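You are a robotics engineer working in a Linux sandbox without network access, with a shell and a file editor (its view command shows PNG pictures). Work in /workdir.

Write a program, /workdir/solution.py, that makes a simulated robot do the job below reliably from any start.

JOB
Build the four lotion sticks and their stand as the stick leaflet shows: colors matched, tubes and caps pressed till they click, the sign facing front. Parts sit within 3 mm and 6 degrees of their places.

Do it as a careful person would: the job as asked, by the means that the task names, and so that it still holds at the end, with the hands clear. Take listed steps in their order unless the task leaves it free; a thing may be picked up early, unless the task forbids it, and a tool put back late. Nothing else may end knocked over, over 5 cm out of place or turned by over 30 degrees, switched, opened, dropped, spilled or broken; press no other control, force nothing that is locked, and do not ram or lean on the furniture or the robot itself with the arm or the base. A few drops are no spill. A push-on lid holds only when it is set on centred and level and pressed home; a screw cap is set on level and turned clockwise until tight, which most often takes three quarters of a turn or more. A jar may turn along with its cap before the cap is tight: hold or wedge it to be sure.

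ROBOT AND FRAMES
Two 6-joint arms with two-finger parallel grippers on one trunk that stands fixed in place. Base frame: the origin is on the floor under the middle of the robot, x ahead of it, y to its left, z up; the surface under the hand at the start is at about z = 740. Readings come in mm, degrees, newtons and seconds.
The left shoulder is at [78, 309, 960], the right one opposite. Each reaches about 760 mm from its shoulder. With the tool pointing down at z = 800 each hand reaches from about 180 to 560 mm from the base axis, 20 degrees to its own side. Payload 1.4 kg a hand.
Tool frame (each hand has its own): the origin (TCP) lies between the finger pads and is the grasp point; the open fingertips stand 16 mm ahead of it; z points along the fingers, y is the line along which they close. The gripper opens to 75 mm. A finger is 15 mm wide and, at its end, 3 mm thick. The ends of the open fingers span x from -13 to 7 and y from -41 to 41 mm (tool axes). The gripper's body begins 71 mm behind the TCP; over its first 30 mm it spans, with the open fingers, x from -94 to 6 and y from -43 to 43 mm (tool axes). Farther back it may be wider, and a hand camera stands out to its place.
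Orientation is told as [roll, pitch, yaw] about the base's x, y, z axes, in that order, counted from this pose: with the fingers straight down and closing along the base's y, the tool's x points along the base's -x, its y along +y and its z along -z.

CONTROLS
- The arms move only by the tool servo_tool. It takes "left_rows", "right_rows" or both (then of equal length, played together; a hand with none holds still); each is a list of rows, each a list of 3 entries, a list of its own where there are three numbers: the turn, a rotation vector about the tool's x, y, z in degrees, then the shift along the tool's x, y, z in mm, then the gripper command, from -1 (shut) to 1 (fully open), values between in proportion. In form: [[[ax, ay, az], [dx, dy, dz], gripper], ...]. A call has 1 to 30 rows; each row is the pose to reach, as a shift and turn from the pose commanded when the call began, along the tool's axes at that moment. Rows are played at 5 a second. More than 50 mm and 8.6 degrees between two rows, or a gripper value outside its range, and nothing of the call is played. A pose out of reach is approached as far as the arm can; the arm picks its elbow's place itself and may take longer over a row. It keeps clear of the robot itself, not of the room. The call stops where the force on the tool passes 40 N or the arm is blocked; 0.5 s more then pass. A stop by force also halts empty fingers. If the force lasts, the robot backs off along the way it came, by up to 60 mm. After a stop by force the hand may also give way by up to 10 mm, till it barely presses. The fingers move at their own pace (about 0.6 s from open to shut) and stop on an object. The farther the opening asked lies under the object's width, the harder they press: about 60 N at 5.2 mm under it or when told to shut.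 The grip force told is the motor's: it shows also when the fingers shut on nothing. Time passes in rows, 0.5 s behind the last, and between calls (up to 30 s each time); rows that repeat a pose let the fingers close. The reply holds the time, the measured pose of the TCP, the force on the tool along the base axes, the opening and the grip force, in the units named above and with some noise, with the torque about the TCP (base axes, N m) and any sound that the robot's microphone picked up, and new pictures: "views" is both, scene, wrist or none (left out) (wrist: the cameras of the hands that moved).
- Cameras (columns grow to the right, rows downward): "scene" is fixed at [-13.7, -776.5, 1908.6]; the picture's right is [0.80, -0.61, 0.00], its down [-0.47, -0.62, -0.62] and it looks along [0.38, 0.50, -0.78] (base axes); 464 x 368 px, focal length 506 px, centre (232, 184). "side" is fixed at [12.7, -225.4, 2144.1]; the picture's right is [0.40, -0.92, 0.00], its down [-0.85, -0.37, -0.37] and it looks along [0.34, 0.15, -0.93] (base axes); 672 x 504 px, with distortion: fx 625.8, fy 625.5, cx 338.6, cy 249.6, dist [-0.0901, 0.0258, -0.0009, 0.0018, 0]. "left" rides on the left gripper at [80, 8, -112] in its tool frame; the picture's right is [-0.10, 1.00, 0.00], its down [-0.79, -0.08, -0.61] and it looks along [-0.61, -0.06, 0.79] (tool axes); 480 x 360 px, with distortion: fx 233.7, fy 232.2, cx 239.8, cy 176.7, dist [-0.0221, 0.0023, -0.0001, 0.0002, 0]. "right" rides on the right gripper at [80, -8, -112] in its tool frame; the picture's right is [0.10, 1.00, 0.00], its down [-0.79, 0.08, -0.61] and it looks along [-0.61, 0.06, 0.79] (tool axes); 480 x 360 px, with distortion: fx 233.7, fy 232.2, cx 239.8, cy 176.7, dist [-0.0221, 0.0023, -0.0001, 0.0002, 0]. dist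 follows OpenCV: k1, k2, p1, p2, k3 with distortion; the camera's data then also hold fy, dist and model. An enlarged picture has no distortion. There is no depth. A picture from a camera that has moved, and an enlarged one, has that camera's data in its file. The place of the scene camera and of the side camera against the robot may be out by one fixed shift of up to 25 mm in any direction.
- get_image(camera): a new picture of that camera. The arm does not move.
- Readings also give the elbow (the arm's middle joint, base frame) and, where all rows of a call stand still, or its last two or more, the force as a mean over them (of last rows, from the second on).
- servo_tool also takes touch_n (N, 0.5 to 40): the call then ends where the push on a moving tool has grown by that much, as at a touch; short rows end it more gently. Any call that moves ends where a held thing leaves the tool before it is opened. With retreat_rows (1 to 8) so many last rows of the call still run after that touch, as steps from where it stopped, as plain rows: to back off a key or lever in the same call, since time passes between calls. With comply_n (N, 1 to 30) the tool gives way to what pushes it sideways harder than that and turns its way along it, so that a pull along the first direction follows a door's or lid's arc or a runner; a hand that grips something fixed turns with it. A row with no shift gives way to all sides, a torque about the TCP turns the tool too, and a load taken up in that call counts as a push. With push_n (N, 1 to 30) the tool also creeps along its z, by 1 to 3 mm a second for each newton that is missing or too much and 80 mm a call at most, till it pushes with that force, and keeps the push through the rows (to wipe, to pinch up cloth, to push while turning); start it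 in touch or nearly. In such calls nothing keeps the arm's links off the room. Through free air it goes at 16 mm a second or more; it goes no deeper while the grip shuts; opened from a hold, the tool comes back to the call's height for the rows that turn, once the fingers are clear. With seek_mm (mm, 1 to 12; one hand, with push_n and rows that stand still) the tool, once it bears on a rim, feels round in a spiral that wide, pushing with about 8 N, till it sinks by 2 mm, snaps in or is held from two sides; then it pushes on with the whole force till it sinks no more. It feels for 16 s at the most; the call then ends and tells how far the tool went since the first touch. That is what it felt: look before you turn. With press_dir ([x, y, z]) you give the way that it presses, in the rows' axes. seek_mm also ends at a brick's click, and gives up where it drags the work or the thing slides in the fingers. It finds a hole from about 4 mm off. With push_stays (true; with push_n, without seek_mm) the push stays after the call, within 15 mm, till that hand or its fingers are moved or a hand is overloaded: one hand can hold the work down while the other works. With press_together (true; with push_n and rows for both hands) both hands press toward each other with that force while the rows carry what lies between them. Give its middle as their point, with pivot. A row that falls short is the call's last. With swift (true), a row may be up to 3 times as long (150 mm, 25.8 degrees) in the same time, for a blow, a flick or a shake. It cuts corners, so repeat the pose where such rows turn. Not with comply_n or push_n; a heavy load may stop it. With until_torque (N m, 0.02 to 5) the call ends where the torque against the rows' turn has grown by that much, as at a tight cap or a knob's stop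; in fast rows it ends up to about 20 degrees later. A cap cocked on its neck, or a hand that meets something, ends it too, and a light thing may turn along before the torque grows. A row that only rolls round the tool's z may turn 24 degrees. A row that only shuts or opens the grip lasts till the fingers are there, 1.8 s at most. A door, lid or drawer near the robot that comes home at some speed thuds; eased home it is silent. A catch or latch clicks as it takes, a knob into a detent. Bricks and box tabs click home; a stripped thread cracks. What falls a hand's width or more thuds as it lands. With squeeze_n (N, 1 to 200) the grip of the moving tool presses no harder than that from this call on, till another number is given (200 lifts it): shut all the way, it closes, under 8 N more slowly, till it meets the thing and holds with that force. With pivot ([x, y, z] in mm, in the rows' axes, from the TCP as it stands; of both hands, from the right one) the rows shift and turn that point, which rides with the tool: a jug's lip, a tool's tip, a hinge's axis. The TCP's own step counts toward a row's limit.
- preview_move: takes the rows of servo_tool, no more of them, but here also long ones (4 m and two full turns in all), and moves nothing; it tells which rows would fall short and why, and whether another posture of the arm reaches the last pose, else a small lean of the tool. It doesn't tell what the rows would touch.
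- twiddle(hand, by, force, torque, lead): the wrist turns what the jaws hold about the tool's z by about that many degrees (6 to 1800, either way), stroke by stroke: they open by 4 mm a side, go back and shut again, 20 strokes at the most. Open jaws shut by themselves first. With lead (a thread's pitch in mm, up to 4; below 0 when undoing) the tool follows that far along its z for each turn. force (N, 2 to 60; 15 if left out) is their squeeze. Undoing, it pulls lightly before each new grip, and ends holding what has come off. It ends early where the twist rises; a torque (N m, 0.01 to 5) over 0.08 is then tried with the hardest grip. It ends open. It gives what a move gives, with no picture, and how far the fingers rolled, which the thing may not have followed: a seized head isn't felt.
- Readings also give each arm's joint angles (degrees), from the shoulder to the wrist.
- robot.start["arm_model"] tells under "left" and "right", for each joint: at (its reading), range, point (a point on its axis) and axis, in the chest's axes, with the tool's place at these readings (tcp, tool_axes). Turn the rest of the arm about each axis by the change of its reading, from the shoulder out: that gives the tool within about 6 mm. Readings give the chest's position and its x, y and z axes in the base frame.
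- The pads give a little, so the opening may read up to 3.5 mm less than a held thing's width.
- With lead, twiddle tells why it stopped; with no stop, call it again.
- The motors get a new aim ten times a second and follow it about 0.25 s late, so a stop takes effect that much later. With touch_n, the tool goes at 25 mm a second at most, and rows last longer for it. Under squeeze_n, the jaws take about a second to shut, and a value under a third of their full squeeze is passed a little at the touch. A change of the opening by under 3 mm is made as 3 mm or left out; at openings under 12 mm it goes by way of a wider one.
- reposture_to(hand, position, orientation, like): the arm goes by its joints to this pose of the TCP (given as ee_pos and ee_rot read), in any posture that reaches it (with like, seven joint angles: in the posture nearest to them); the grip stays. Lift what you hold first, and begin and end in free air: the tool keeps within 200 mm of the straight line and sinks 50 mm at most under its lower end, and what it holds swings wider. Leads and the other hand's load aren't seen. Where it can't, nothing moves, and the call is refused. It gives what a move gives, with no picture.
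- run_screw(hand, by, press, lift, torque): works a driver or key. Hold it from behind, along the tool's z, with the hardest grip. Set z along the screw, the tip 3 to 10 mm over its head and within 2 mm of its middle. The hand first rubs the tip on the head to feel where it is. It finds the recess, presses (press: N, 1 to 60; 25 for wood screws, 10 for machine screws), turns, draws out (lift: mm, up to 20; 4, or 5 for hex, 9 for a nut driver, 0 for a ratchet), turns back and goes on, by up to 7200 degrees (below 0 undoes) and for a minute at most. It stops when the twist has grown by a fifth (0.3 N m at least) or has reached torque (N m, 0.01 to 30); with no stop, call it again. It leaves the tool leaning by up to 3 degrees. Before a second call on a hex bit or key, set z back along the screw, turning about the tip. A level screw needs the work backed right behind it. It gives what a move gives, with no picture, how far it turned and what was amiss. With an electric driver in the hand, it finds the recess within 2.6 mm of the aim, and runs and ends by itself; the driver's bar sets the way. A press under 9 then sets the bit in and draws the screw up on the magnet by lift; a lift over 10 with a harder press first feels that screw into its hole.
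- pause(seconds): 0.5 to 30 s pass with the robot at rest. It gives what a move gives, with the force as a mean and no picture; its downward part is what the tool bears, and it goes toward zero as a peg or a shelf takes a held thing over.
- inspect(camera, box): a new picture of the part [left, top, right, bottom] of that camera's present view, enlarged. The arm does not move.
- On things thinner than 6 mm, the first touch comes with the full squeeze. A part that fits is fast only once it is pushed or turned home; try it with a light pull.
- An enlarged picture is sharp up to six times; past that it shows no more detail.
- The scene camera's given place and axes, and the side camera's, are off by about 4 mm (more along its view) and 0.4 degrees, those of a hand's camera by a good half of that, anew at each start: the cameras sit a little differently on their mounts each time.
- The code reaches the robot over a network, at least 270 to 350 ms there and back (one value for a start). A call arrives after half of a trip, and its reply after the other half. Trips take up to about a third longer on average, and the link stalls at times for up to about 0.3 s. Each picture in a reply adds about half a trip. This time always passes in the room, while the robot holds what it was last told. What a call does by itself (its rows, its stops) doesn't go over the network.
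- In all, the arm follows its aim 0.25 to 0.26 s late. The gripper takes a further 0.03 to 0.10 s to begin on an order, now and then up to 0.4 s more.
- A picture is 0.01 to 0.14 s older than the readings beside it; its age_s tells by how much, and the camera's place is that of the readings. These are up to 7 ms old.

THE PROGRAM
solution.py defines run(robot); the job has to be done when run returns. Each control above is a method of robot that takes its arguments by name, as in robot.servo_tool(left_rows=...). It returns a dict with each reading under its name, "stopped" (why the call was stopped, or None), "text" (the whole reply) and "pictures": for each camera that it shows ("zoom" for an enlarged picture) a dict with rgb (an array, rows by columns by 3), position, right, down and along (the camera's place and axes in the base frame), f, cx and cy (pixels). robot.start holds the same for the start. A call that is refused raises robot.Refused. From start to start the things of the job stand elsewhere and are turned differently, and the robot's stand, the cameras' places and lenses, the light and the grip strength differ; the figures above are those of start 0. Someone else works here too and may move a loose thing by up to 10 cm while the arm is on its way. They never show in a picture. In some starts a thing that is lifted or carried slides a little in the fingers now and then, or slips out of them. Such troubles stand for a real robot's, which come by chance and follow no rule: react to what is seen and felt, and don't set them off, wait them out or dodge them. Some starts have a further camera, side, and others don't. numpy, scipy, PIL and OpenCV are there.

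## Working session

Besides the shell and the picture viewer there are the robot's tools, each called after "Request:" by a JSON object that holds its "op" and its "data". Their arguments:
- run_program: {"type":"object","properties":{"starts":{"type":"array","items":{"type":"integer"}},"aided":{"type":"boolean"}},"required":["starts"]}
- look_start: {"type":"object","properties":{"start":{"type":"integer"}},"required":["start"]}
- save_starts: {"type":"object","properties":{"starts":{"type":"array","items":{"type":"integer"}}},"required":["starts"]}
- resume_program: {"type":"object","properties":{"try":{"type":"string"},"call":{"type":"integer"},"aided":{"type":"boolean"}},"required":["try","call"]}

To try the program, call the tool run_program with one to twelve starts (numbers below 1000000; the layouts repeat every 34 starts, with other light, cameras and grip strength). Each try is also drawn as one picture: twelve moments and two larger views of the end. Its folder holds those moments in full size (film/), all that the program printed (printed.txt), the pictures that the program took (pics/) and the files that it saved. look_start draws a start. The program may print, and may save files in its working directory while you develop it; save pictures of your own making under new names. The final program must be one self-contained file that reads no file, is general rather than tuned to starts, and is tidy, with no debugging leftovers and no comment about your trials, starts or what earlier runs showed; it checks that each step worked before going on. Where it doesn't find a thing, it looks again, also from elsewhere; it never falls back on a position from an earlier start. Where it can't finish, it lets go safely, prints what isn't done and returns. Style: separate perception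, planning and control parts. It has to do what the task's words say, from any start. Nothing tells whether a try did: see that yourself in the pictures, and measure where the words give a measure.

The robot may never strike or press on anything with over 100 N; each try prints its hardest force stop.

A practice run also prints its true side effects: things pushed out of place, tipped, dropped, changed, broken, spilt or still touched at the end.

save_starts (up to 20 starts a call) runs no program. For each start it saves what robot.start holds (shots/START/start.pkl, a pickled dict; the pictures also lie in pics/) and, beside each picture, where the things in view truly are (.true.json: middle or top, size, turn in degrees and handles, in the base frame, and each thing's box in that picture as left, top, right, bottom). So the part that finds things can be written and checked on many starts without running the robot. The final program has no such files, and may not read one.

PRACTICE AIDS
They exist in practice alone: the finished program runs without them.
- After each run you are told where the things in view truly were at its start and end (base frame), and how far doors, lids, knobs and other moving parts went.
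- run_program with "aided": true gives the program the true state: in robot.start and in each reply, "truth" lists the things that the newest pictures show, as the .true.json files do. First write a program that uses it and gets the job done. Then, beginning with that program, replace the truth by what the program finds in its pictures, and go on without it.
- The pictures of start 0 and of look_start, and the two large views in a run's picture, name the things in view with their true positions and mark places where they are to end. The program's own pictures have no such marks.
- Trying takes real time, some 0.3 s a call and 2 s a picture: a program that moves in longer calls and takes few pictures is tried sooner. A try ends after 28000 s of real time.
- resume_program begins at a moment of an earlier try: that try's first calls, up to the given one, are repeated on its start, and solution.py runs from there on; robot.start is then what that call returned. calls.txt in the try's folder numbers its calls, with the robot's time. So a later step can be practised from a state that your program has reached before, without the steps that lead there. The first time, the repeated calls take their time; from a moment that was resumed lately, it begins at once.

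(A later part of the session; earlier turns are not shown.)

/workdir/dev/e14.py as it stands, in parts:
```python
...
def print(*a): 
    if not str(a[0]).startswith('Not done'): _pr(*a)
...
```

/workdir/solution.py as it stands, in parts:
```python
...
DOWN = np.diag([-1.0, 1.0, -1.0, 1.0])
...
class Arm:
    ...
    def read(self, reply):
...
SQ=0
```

Request:
{"op": "resume_program", "data": {"try": "runs/038_start49", "call": 676}}

```text
start 49: the program ran to its end; ended at 1004 s after 16 calls; force stops 0; side effects: stick post0 is still touched; picture: runs/041_start49/film.png
truly, at the start (base frame, mm): counter stand middle [476.0, -33.0, 755.0], turned -163.0 degrees; purple twist dial middle [425.0, 205.0, 772.0], turned -92.0 degrees; purple balm refill middle [512.0, -532.0, 774.0], turned -84.0 degrees; green twist dial middle [429.0, 337.0, 772.0], turned -92.0 degrees; green balm refill middle [497.0, -401.0, 774.0], turned -84.0 degrees; orange twist dial middle [423.0, 139.0, 772.0], turned -92.0 degrees; orange balm refill middle [505.0, -467.0, 774.0], turned -84.0 degrees; blue twist dial middle [427.0, 271.0, 772.0], turned -92.0 degrees; blue balm refill middle [490.0, -336.0, 774.0], turned -84.0 degrees; slotted post middle [598.0, 283.0, 820.0], turned -92.0 degrees; slotted post middle [595.0, 183.0, 820.0], turned -92.0 degrees; wooden sign middle [595.0, -423.0, 775.0], turned -84.0 degrees; purple tube middle [502.0, 269.0, 771.0], turned -92.0 degrees; purple cap middle [415.0, -344.0, 760.0], turned -84.0 degrees; green tube middle [498.0, 137.0, 771.0], turned -92.0 degrees; green cap middle [430.0, -475.0, 760.0], turned -84.0 degrees
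truly, at the end (base frame, mm): counter stand middle [296.0, -17.0, 755.0], turned -89.0 degrees; purple twist dial middle [284.0, 70.0, 790.0], turned -123.0 degrees; green twist dial middle [284.0, 12.0, 790.0], turned -138.0 degrees; orange twist dial middle [286.0, -47.0, 790.0], turned -124.0 degrees; blue twist dial middle [286.0, -104.0, 790.0], turned -149.0 degrees; slotted post middle [602.0, 282.0, 878.0], turned -91.0 degrees; slotted post middle [330.0, 83.0, 826.0], turned -89.0 degrees; wooden sign middle [595.0, -423.0, 775.0], turned -84.0 degrees; purple tube middle [284.0, 70.0, 807.0], turned -92.0 degrees; purple cap middle [284.0, 70.0, 838.0], turned -8.0 degrees; green tube middle [284.0, 12.0, 807.0], turned -89.0 degrees; green cap middle [284.0, 12.0, 838.0], turned 6.0 degrees; orange tube middle [286.0, -47.0, 807.0], turned -94.0 degrees; orange cap middle [286.0, -47.0, 838.0], turned -24.0 degrees; blue tube middle [286.0, -104.0, 807.0], turned -88.0 degrees; blue cap middle [286.0, -104.0, 838.0], turned -9.0 degrees
[597.5, 281.8, 874.4] [-2.8, -0.2, -1.2] 15.9 8.2 None
[597.8, 282.0, 880.8] [-4.8, -0.1, -0.2] 15.9 7.4 None
[598.2, 281.4, 888.0] [-6.3, -0.1, -1.1] 15.9 7.6 None
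[597.5, 281.8, 894.9] [-7.2, -0.7, -1.0] 15.9 7.8 None
[597.2, 281.3, 901.2] [-2.4, 0.3, -1.4] 15.9 8.1 None
[597.4, 281.8, 909.9] [-8.4, -0.4, -2.0] 15.9 7.3 None
[598.0, 281.5, 916.7] [-6.6, 0.0, -0.7] 15.9 7.9 None
[597.9, 282.1, 923.5] [-3.9, -0.2, -0.8] 15.9 7.7 None
```

```bash
cd /workdir && cat > /tmp/e21.py <<'E'

def run(robot):
    s=robot.start
    R=Rotation.from_euler("xyz", s["left_ee_rot"], degrees=True).as_matrix()@DOWN[:3,:3]
    up=R[2]
    robot.servo_tool(left_rows=[[[0,0,0],[0,0,0],-1]]*2,squeeze_n=SQ)
    r=robot.servo_tool(left_rows=[[[0,0,0],(up*h).tolist(),-1] for h in (6.7,13.3,20,26.7,33.3,40,40)],views='wrist')
    print(r['t'],r['left_ee_pos'],r['left_ft_force'],r['left_gripper_width'],r['left_finger_force'],r['stopped'])
E
(cat src/[0-9]*.py /tmp/e21.py; echo "SQ=40") > solution.py
```

```text
(no output)
```

Request:
{"op": "resume_program", "data": {"try": "runs/038_start49", "call": 676}}

```text
start 49: the program ran to its end; ended at 996 s after 2 calls; force stops 0; side effects: stick post0 is still touched; picture: runs/042_start49/film.png
truly, at the start (base frame, mm): counter stand middle [476.0, -33.0, 755.0], turned -163.0 degrees; purple twist dial middle [425.0, 205.0, 772.0], turned -92.0 degrees; purple balm refill middle [512.0, -532.0, 774.0], turned -84.0 degrees; green twist dial middle [429.0, 337.0, 772.0], turned -92.0 degrees; green balm refill middle [497.0, -401.0, 774.0], turned -84.0 degrees; orange twist dial middle [423.0, 139.0, 772.0], turned -92.0 degrees; orange balm refill middle [505.0, -467.0, 774.0], turned -84.0 degrees; blue twist dial middle [427.0, 271.0, 772.0], turned -92.0 degrees; blue balm refill middle [490.0, -336.0, 774.0], turned -84.0 degrees; slotted post middle [598.0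, 283.0, 820.0], turned -92.0 degrees; slotted post middle [595.0, 183.0, 820.0], turned -92.0 degrees; wooden sign middle [595.0, -423.0, 775.0], turned -84.0 degrees; purple tube middle [502.0, 269.0, 771.0], turned -92.0 degrees; purple cap middle [415.0, -344.0, 760.0], turned -84.0 degrees; green tube middle [498.0, 137.0, 771.0], turned -92.0 degrees; green cap middle [430.0, -475.0, 760.0], turned -84.0 degrees
truly, at the end (base frame, mm): counter stand middle [296.0, -17.0, 755.0], turned -89.0 degrees; purple twist dial middle [284.0, 70.0, 790.0], turned -123.0 degrees; green twist dial middle [284.0, 12.0, 790.0], turned -138.0 degrees; orange twist dial middle [286.0, -47.0, 790.0], turned -124.0 degrees; blue twist dial middle [286.0, -104.0, 790.0], turned -149.0 degrees; slotted post middle [598.0, 282.0, 863.0], turned -91.0 degrees; slotted post middle [330.0, 83.0, 826.0], turned -89.0 degrees; wooden sign middle [595.0, -423.0, 775.0], turned -84.0 degrees; purple tube middle [284.0, 70.0, 807.0], turned -92.0 degrees; purple cap middle [284.0, 70.0, 838.0], turned -8.0 degrees; green tube middle [284.0, 12.0, 807.0], turned -89.0 degrees; green cap middle [284.0, 12.0, 838.0], turned 6.0 degrees; orange tube middle [286.0, -47.0, 807.0], turned -94.0 degrees; orange cap middle [286.0, -47.0, 838.0], turned -24.0 degrees; blue tube middle [286.0, -104.0, 807.0], turned -88.0 degrees; blue cap middle [286.0, -104.0, 838.0], turned -9.0 degrees
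995.3 [596.9, 281.0, 907.9] [-8.0, 0.1, -1.1] 15.5 31.7 None
```

```bash
cd /workdir && (cat src/[0-9]*.py /tmp/e21.py; echo "SQ=12") > solution.py
```

```text
(no output)
```

Request:
{"op": "resume_program", "data": {"try": "runs/038_start49", "call": 676}}

```text
start 49: the program ran to its end; ended at 996 s after 2 calls; force stops 0; side effects: stick post0 is still touched; picture: runs/043_start49/film.png
truly, at the start (base frame, mm): counter stand middle [476.0, -33.0, 755.0], turned -163.0 degrees; purple twist dial middle [425.0, 205.0, 772.0], turned -92.0 degrees; purple balm refill middle [512.0, -532.0, 774.0], turned -84.0 degrees; green twist dial middle [429.0, 337.0, 772.0], turned -92.0 degrees; green balm refill middle [497.0, -401.0, 774.0], turned -84.0 degrees; orange twist dial middle [423.0, 139.0, 772.0], turned -92.0 degrees; orange balm refill middle [505.0, -467.0, 774.0], turned -84.0 degrees; blue twist dial middle [427.0, 271.0, 772.0], turned -92.0 degrees; blue balm refill middle [490.0, -336.0, 774.0], turned -84.0 degrees; slotted post middle [598.0, 283.0, 820.0], turned -92.0 degrees; slotted post middle [595.0, 183.0, 820.0], turned -92.0 degrees; wooden sign middle [595.0, -423.0, 775.0], turned -84.0 degrees; purple tube middle [502.0, 269.0, 771.0], turned -92.0 degrees; purple cap middle [415.0, -344.0, 760.0], turned -84.0 degrees; green tube middle [498.0, 137.0, 771.0], turned -92.0 degrees; green cap middle [430.0, -475.0, 760.0], turned -84.0 degrees
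truly, at the end (base frame, mm): counter stand middle [296.0, -17.0, 755.0], turned -89.0 degrees; purple twist dial middle [284.0, 70.0, 790.0], turned -123.0 degrees; green twist dial middle [284.0, 12.0, 790.0], turned -138.0 degrees; orange twist dial middle [286.0, -47.0, 790.0], turned -124.0 degrees; blue twist dial middle [286.0, -104.0, 790.0], turned -149.0 degrees; slotted post middle [598.0, 282.0, 863.0], turned -91.0 degrees; slotted post middle [330.0, 83.0, 826.0], turned -89.0 degrees; wooden sign middle [595.0, -423.0, 775.0], turned -84.0 degrees; purple tube middle [284.0, 70.0, 807.0], turned -92.0 degrees; purple cap middle [284.0, 70.0, 838.0], turned -8.0 degrees; green tube middle [284.0, 12.0, 807.0], turned -89.0 degrees; green cap middle [284.0, 12.0, 838.0], turned 6.0 degrees; orange tube middle [286.0, -47.0, 807.0], turned -94.0 degrees; orange cap middle [286.0, -47.0, 838.0], turned -24.0 degrees; blue tube middle [286.0, -104.0, 807.0], turned -88.0 degrees; blue cap middle [286.0, -104.0, 838.0], turned -9.0 degrees
995.3 [596.7, 281.0, 908.1] [-6.4, -0.2, -1.1] 15.9 7.9 None
```

```bash
cd /workdir && cat > /tmp/e21.py <<'E'

def run(robot):
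    s=robot.start
    R=Rotation.from_euler("xyz", s["left_ee_rot"], degrees=True).as_matrix()@DOWN[:3,:3]
    up=R[2]
    r=robot.servo_tool(left_rows=[[[0,0,0],(up*h).tolist(),-1] for h in (6.7,13.3,20,26.7,33.3,40,40)],views='wrist',squeeze_n=SQ)
    print(r['t'],r['left_ee_pos'],r['left_ft_force'],r['left_gripper_width'],r['left_finger_force'],r['stopped'])
E
(cat src/[0-9]*.py /tmp/e21.py; echo "SQ=40") > solution.py
for f in runs/03[468]*/dev.txt; do python3 - $f <<'E'
import re,sys,numpy as np
t=open(sys.argv[1]).read();o=[]
for blk in t.split('=====')[1:]:
    name=' '.join(blk.split()[:2])
    g=[(m[1],m[2],np.array(m[3].split(),float)) for m in re.finditer(r'\[(\d+) \d+s\] (held|come|aim|dip|lower|add_eye|carry|press) .*?(?:grasp |(?<=held ))\[([^\]]*)\]',blk)]
    for a,b in zip(g,g[1:]):
        if np.linalg.norm(a[2]-b[2])>5: o.append(f'{name}:{b[0]} {a[1]}>{b[1]} {np.round(b[2]-a[2])}')
print(sys.argv[1][5:16],*o,sep=' | ')
E
done
```

```text
034_start0/
034_start1/ | blue refill:460 lower>press [10.  0. 10.]
034_start14 | first post:644 held>come [-6.  0. -8.] | first post:649 come>add_eye [ 7.  0. -5.] | first post:667 dip>lower [-8.  0. -0.] | first post:670 lower>press [ 8.  0. -2.]
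034_start5/
034_start7/ | blue refill:449 lower>lower [10. -0.  7.] | first post:658 lower>press [-7. -0.  2.]
034_start8/ | second post:751 dip>lower [-3.  0. 14.] | second post:754 lower>press [ 5. -0. -1.]
036_start36 | sign right:792 come>add_eye [5. 0. 8.]
036_start37 | second post:676 add_eye>aim [ -3.   0. -17.] | second post:703 held>come [-5.  0.  4.]
036_start38
036_start47 | first post:989 aim>dip [-7.  0.  5.] | first post:992 dip>dip [ 7.  0. -5.] | first post:995 dip>lower [ 14.   0. -14.] | first post:998 lower>press [-10.  -0.   9.]
036_start48 | second post:739 lower>press [ 4. -0. -5.]
036_start51 | green refill:376 lower>press [-27.   0.  14.]
038_start40 | first post:664 carry>add_eye [ 5.  0. -4.] | second post:711 held>carry [ 5.  0. -4.]
038_start43
038_start45 | green refill:373 lower>lower [-23.   0.  17.] | green refill:374 lower>press [-15.   0.  -7.] | first post:631 carry>add_eye [ 4. -0. -4.] | first post:649 lower>press [ 5.  0. -5.] | second post:726 add_eye>aim [-28.   0.  11.] | second post:740 carry>add_eye [ 5. -0. -2.]
038_start46
038_start49 | blue refill:444 lower>lower [-32.   0.  12.]
038_start50 | purple refill:341 dip>lower [-7.  0. 14.] | purple refill:342 lower>press [ 7.  0. -1.]
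```

Request:
{"op": "resume_program", "data": {"try": "runs/038_start49", "call": 676}}

```text
start 49: the program ran to its end; ended at 994 s after 1 calls; force stops 0; side effects: stick post0 is still touched; picture: runs/044_start49/film.png
truly, at the start (base frame, mm): counter stand middle [476.0, -33.0, 755.0], turned -163.0 degrees; purple twist dial middle [425.0, 205.0, 772.0], turned -92.0 degrees; purple balm refill middle [512.0, -532.0, 774.0], turned -84.0 degrees; green twist dial middle [429.0, 337.0, 772.0], turned -92.0 degrees; green balm refill middle [497.0, -401.0, 774.0], turned -84.0 degrees; orange twist dial middle [423.0, 139.0, 772.0], turned -92.0 degrees; orange balm refill middle [505.0, -467.0, 774.0], turned -84.0 degrees; blue twist dial middle [427.0, 271.0, 772.0], turned -92.0 degrees; blue balm refill middle [490.0, -336.0, 774.0], turned -84.0 degrees; slotted post middle [598.0, 283.0, 820.0], turned -92.0 degrees; slotted post middle [595.0, 183.0, 820.0], turned -92.0 degrees; wooden sign middle [595.0, -423.0, 775.0], turned -84.0 degrees; purple tube middle [502.0, 269.0, 771.0], turned -92.0 degrees; purple cap middle [415.0, -344.0, 760.0], turned -84.0 degrees; green tube middle [498.0, 137.0, 771.0], turned -92.0 degrees; green cap middle [430.0, -475.0, 760.0], turned -84.0 degrees
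truly, at the end (base frame, mm): counter stand middle [296.0, -17.0, 755.0], turned -89.0 degrees; purple twist dial middle [284.0, 70.0, 790.0], turned -123.0 degrees; green twist dial middle [284.0, 12.0, 790.0], turned -138.0 degrees; orange twist dial middle [286.0, -47.0, 790.0], turned -124.0 degrees; blue twist dial middle [286.0, -104.0, 790.0], turned -149.0 degrees; slotted post middle [599.0, 282.0, 862.0], turned -91.0 degrees; slotted post middle [330.0, 83.0, 826.0], turned -89.0 degrees; wooden sign middle [595.0, -423.0, 775.0], turned -84.0 degrees; purple tube middle [284.0, 70.0, 807.0], turned -92.0 degrees; purple cap middle [284.0, 70.0, 838.0], turned -8.0 degrees; green tube middle [284.0, 12.0, 807.0], turned -89.0 degrees; green cap middle [284.0, 12.0, 838.0], turned 6.0 degrees; orange tube middle [286.0, -47.0, 807.0], turned -94.0 degrees; orange cap middle [286.0, -47.0, 838.0], turned -24.0 degrees; blue tube middle [286.0, -104.0, 807.0], turned -88.0 degrees; blue cap middle [286.0, -104.0, 838.0], turned -9.0 degrees
994.1 [597.2, 281.4, 907.4] [-6.9, 0.0, -1.8] 15.5 32.5 None
```

```bash
cd /workdir && grep -E "^\[(36[89]|37[0-9]) " runs/038_start45/dev.txt | cut -c1-200; echo; grep -E "^\[(72[1-9]|73[0-2]) " runs/038_start45/dev.txt | cut -c1-200
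```

```text
[368 556s]   R n=5 [ 0.   0.  -6.3] err [0.4 0.2 0.6] at [282.5   8.1 886.6] F [-0.7 -0.1  0.7] w 21.6 15.0 
[369 556s]   fit234 gRef:0.73 Sta:0.97 gTub:0.66 gDia:0.59 (6) seen 0.75 [-0.2  0.1  0.1 -0.  -0.1 -0. ] [-0.   0.1  0.2  0.2 -0.2 -0. ]
[369 556s]   fit235 gRef:0.72 Sta:0.97 gTub:0.67 gDia:0.60 (5) seen 0.75 [-0.2  0.1  0.1 -0.  -0.1 -0. ] [-0.   0.1  0.1  0.1 -0.2 -0. ]
[369 556s] dip green refill 11 [-0.3  0.4 42.2] [-0.1 -0.2 -0.2] grasp [11.2 -0.2 52. ] F [-0.7 -0.1  0.7] lean 0.3
[370 559s]   R n=5 [  0.5  -0.4 -14. ] err [ 0.7 -0.1 -0.1] at [283.6   7.6 872.6] F [0.  0.4 0.8] w 21.6 15.1 
[371 559s]   fit236 gRef:0.72 Sta:0.96 gTub:0.70 gDia:0.58 (6) seen 0.39 [-0.2 -0.3 -0.6 -0.1 -0.1 -0. ] [ 0.2  0.  -0.8  0.4 -0.2 -0. ]
[371 559s]   fit237 gRef:0.72 Sta:0.96 gTub:0.70 gDia:0.57 (5) seen 0.39 [-0.2 -0.3 -0.6 -0.1 -0.1 -0. ] [ 0.2  0.  -0.8  0.4 -0.2 -0. ]
[371 559s] lower green refill 11 [ 0.8  0.3 27.4] [ 0.7 -0.5 -0.1] grasp [10.7 -0.2 52.2] F [0.  0.4 0.8] lean 0.2
[372 562s]   R n=5 [ -0.4   0.4 -13.4] err [ 0.8  0.3 -1.7] at [283.8   7.8 856.9] F [ 1.8  3.9 -0.6] w 21.6 15.2 
[373 562s]   fit238 gRef:0.50 Sta:0.95 gTub:0.71 gDia:0.54 (6) seen 0.26 [-0.1  0.1 -0.5  0.   0.   0. ] [-0.1  0.3 -0.4  0.3 -0.2 -0. ]
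[373 562s]   fit239 gRef:0.49 Sta:0.96 gTub:0.71 gDia:0.54 (5) seen 0.26 [-0.1  0.1 -0.5  0.   0.   0. ] [-0.1  0.3 -0.4  0.3 -0.2  0. ]
[373 562s]   fit240 gRef:0.49 Sta:0.95 gTub:0.71 gDia:0.54 (6) seen 0.26 [-0.1  0.1 -0.5  0.   0.   0. ] [-0.   0.3 -0.2  0.6 -0.3 -0. ]
[373 562s]   fit241 gRef:0.48 Sta:0.96 gTub:0.71 gDia:0.54 (5) seen 0.26 [-0.1  0.1 -0.5  0.   0.   0. ] [-0.   0.3 -0.3  0.6 -0.3 -0. ]
[373 562s]   fit242 gRef:0.31 Sta:0.95 gTub:0.71 gDia:0.54 (6) seen 0.42 [-0.1  0.1 -0.5  0.   0.   0. ] [ 0.6  1.5 -1.7 -0.4  0.3 -0. ]
[373 562s]   fit243 gRef:0.31 Sta:0.96 gTub:0.71 gDia:0.54 (5) seen 0.42 [-0.1  0.1 -0.5  0.   0.   0. ] [ 0.6  1.6 -1.7 -0.3  0.3 -0. ]
[373 562s]   fit244 gRef:0.51 Sta:0.79 gTub:0.71 gDia:0.54 (6) seen 0.35 [-0.  -0.1 -0.5  0.   0.   0.1] [  8.5  15.3 -12.9  17.6  -9.9   0.2]
[373 562s]   fit245 gRef:0.51 Sta:0.79 gTub:0.71 gDia:0.54 (5) seen 0.35 [-0.  -0.1 -0.5  0.   0.   0.1] [  8.7  15.6 -12.4  18.2 -10.2   0.2]
[373 562s] lower green refill 11 [13.9 23.   0.3] [ 26.6 -15.2   0.2] grasp [-12.4  -0.2  69.3] F [ 1.8  3.9 -0.6] lean 0.4
[374 562s]   fit246 gRef:0.45 Sta:0.78 gTub:0.71 gDia:0.55 (6) seen 0.36 [-0.1  0.  -0.1  0.  -0.  -0. ] [ 0.8  1.3  0.1  1.2 -0.6  0.1]
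[374 562s]   fit247 gRef:0.48 Sta:0.78 gTub:0.71 gDia:0.55 (5) seen 0.36 [-0.1  0.1 -0.1  0.  -0.  -0. ] [ 0.6  1.  -0.2  0.8 -0.3  0.2]
[374 562s]   fit248 gRef:0.44 Sta:0.79 gTub:0.70 gDia:0.55 (6) seen 0.44 [-0.1 -0.  -0.1  0.  -0.   0. ] [ 1.5  2.6  1.7  2.6 -1.5  0. ]
[374 562s]   fit249 gRef:0.44 Sta:0.79 gTub:0.70 gDia:0.55 (5) seen 0.42 [-0.1  0.  -0.1  0.  -0.   0. ] [ 1.3  2.2  1.4  2.2 -1.2  0.1]
[374 562s]   fit250 gRef:0.48 Sta:0.78 gTub:0.70 gDia:0.56 (6) seen 0.35 [-0.1 -0.  -0.1  0.  -0.   0. ] [ 6.2 10.7  2.6  9.7 -5.5 -0. ]
[374 562s]   fit251 gRef:0.50 Sta:0.78 gTub:0.70 gDia:0.55 (5) seen 0.35 [-0.1 -0.  -0.1  0.  -0.   0. ] [ 6.  10.3  2.7  9.4 -5.3  0.1]
[374 562s]   fit252 gRef:0.44 Sta:0.79 gTub:0.70 gDia:0.56 (6) seen 0.78 [-0.  -0.  -0.1  0.  -0.   0. ] [-1.  -1.8 -0.3 -0.9  0.5  0. ]
[374 562s]   fit253 gRef:0.44 Sta:0.79 gTub:0.71 gDia:0.55 (5) seen 0.78 [-0.  -0.  -0.1  0.  -0.   0. ] [-1.  -1.8 -0.3 -0.8  0.5  0. ]
[374 562s]   fit254 gRef:0.45 Sta:0.74 gTub:0.70 gDia:0.56 (6) seen 0.30 [-0.  -0.  -0.1  0.  -0.   0. ] [ 4.2  7.5 -3.6  4.5 -2.4  0. ]
[374 562s]   fit255 gRef:0.42 Sta:0.74 gTub:0.71 gDia:0.55 (5) seen 0.30 [-0.  -0.  -0.1  0.  -0.   0. ] [ 4.2  7.4 -3.7  4.4 -2.4  0. ]
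[374 562s]   fit256 gRef:0.51 Sta:0.79 gTub:0.70 gDia:0.56 (6) seen 0.65 [-0.  -0.  -0.1  0.  -0.   0. ] [-3.  -5.1 -1.6 -2.8  1.6  0.1]
[374 562s]   fit257 gRef:0.50 Sta:0.79 gTub:0.70 gDia:0.55 (5) seen 0.65 [-0.  -0.  -0.1  0.  -0.   0. ] [-3.  -5.2 -1.5 -2.9  1.7  0.1]
[374 562s] press green refill 11 [20.3 34.1 10.5] [ 41.  -23.6   0.1] grasp [-27.2  -0.1  62. ] F [ 1.8  3.9 -0.6] lean 0.3
[375 568s]   R n=5 [0. 0. 0.] push_n=1 comply_n=1 err [-0.3 -0.3 -1.2] at [283.4   7.5 855.2] F [0.7 0.6 0.5] w 21.6 15.1 
[376 570s]   R n=2 [0. 0. 0.] squeeze_n=200 err [-0.9  0.4 -0.7] at [282.5   7.9 854.5] F [-1.5 -2.4  0.9] w 32.6 0.0 
[377 572s]   R n=4 [-4.6 -9.1 43.8] err [ 0.5  0.1 -1.9] at [278.5  -0.9 896.8] F [-0.8 -1.5 -2. ] w 32.6 0.1 
[378 572s]   fit258 gRef:0.78 Sta:0.97 gTub:0.71 gDia:0.36 (6) seen 0.41 [ 0.4  0.4  0.6 -0.   0.1 -0.1] [-0.  -0.1 -1.9  0.   0.1  0. ]
[378 572s]   fit259 gRef:0.78 Sta:0.96 gTub:0.71 pTub:0.80 (4) seen 0.41 [ 0.4  0.4  0.6 -0.   0.1 -0.1] [-0.1 -0.1 -1.9  0.   0.1  0. ]
[378 572s] PLACED True green refill on stand [-28.6 -11.9  46.3] lean 0.1 yaw 165.0 lands 2 dips 1 cpu 74
[378 572s] SAVED green_refill after call 378
[378 572s] ===== orange refill right tilt 15 headings -15 45

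[721 1099s]   fit548 Sta:0.90 gDia:0.34 oDia:0.37 oTub:0.75 (8) seen 0.38 [ 1.9 -0.7  0.8  0.5 -0.2 -0.1] [-0.5 -0.  -0.  -0.   0.   0.1]
[721 1099s]   fit549 Sta:0.89 oTub:0.75 gTub:0.63 oCap:0.88 (5) seen 0.36 [ 1.9 -0.5  0.7  0.5 -0.2 -0. ] [-0.5 -0.   0.  -0.   0.   0.1]
[722 1099s]   fit550 sPos:0.88 Sta:0.92 bCap:0.90 bTub:0.63 (8) seen 0.59 [-0.1  0.2  0.3  0.  -0.1  0. ] [-1.7 -1.   1.6 -0.  -0.1 -0.4]
[722 1099s]   fit551 sPos:0.89 Sta:0.92 bCap:0.90 bTub:0.63 (6) seen 0.59 [-0.1  0.2  0.3  0.  -0.1  0. ] [-1.7 -1.   1.6 -0.  -0.1 -0.4]
[723 1099s]   fit552 sPos:0.56 Sta:0.93 bCap:0.82 bTub:0.00 (6) seen 0.72 [-0.  -0.   0.1  0.  -0.   0. ] [ 0.7  0.2 -0.4  0.1 -0.1  0.1]
[723 1099s]   fit553 sPos:0.56 Sta:0.93 bCap:0.82 oCap:0.79 (4) seen 0.72 [-0.  -0.   0.1  0.   0.   0. ] [ 0.7  0.2 -0.4  0.1 -0.1  0. ]
[723 1099s] add_eye second post 22 [-3.   0.7 40.9] [ 0.2  0.  -0.4] grasp [ 15.7   0.2 125.4] F [-5.6  1.2 -1.1]
[724 1105s]   R n=8 [  3.   -0.3 -19.3] err [ 0.1  1.2 -0.2] at [ 328.4 -120.5  902.4] F [1.2 0.9 0.2] w 15.4 33.0 
[725 1105s]   fit554 sPos:0.81 Sta:0.88 bCap:0.89 bTub:0.61 (8) seen 0.59 [-0.2  0.2  0.3  0.1  0.   0. ] [-0.4 -1.2  0.1 -0.  -0.1 -0.5]
[725 1105s]   fit555 sPos:0.81 Sta:0.88 bCap:0.89 bTub:0.61 (6) seen 0.59 [-0.2  0.3  0.3  0.1  0.   0. ] [-0.4 -1.2  0.1  0.  -0.1 -0.5]
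[726 1105s]   fit556 sPos:0.48 Sta:0.93 bCap:0.82 bTub:0.00 (6) seen 0.68 [-0.3 -0.4 -0.3 -0.1  0.   0.1] [-0.  -0.6 -0.7 -0.  -0.   0.1]
[726 1105s]   fit557 sPos:0.48 Sta:0.93 bCap:0.82 oCap:0.80 (4) seen 0.68 [-0.3 -0.5 -0.2 -0.   0.   0.1] [-0.  -0.5 -0.7 -0.  -0.   0.1]
[726 1105s]   fit558 sPos:0.49 Sta:0.93 bCap:0.82 bTub:0.00 (6) seen 0.64 [-0.3 -0.3 -0.5 -0.1  0.   0. ] [-1.6 -0.8 -2.6 -0.2  1.5  0. ]
[726 1105s]   fit559 sPos:0.49 Sta:0.93 bCap:0.82 oCap:0.80 (4) seen 0.64 [-0.3 -0.4 -0.4 -0.   0.   0.1] [-1.6 -0.8 -2.6 -0.2  1.5  0.1]
[726 1105s]   fit560 sPos:0.37 Sta:0.93 bCap:0.82 bTub:0.00 (6) seen 0.47 [-0.3 -0.3 -0.4 -0.1  0.   0. ] [-23.2  -0.7 -12.8  -0.2  11.5   0. ]
[726 1105s]   fit561 sPos:0.37 Sta:0.93 bCap:0.82 oCap:0.80 (4) seen 0.47 [-0.3 -0.4 -0.4 -0.   0.   0. ] [-23.1  -0.7 -12.8  -0.1  11.5   0. ]
[726 1105s]   fit562 sPos:0.37 Sta:0.78 bCap:0.82 bTub:0.00 (6) seen 0.83 [-0.3 -0.3 -0.5 -0.1  0.   0.1] [-5.3 -0.3  1.   0.1  1.7  0.2]
[726 1105s]   fit563 sPos:0.37 Sta:0.78 bCap:0.82 oCap:0.80 (4) seen 0.83 [-0.3 -0.4 -0.4 -0.   0.   0.1] [-5.3 -0.2  1.1  0.1  1.7  0.2]
[726 1105s]   fit564 sPos:0.44 Sta:0.93 bCap:0.82 bTub:0.00 (6) seen 0.39 [-0.3 -0.3 -0.5 -0.1  0.   0. ] [-27.9  -0.7  -4.2  -0.2  13.4   0. ]
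[726 1105s]   fit565 sPos:0.44 Sta:0.93 bCap:0.82 oCap:0.80 (4) seen 0.39 [-0.3 -0.4 -0.4 -0.   0.   0. ] [-27.9  -0.7  -4.1  -0.1  13.4   0.1]
[726 1105s]   fit566 sPos:0.51 Sta:0.77 bCap:0.82 bTub:0.00 (6) seen 0.76 [-0.3 -0.4 -0.5 -0.1  0.   0.1] [-11.9  -0.3 -14.6   0.    6.4   0.2]
[726 1105s]   fit567 sPos:0.51 Sta:0.77 bCap:0.82 oCap:0.80 (4) seen 0.76 [-0.3 -0.5 -0.4 -0.   0.   0.1] [-12.1  -0.2 -14.8   0.1   6.6   0.2]
[726 1105s] aim second post 22 [30.2  0.5 13.7] [  0.3 -13.9  -0.4] grasp [-12.6   0.4 136.7] F [1.2 0.9 0.2]
[726 1105s] TROUBLE row 1 steps farther than a row can; nothing moved ['place', 'g', 'assemble', 'fit', 'enter', 'aim', 'g', 'land', 'play', 'call', 'call', 'call', '_answer']
[727 1111s]   L n=8 [-0.1  0.  70. ] err [ 1.4 -2.2 -0.5] at [407.   43.6 986.6] F [-5.4  2.1 -1.7] w 75.0 0.1 
[728 1114s]   R n=8 [-0.3 -0.2 70. ] err [ 1.   0.4 -2.6] at [ 328.6 -121.4  968.7] F [ 1.2 -0.4 -1.5] w 15.4 33.0 
[729 1114s]   fit568 sPos:0.46 (1) seen 0.84 [ 0. -0.  0. -0.  0.  0.] [ 1.1 -0.2 -1.6 -0.1  0.3  0.1]
[729 1114s]   fit569 sPos:0.46 (1) seen 0.84 [ 0. -0.  0. -0.  0.  0.] [ 1.1 -0.2 -1.7 -0.1  0.3  0.1]
[729 1114s]   fit570 sPos:0.67 (1) seen 0.62 [ 0. -0.  0. -0.  0.  0.] [-5.  -0.2 -5.  -0.2  3.1  0.2]
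[729 1114s] SAVED recover729 after call 729
[729 1114s] ===== second post right tilt 8 headings 1 1
[729 1114s] held [ 15.9   0.2 140.8] [0. 0. 0.] 15.4
[731 1119s]   L n=18 [-113.   311.2   13.6] err [-2.3 -0.3  0.3] at [ 286.8  349.6 1000.4] F [ 2.6 -0.4  0.8] w 75.0 0.0 
```

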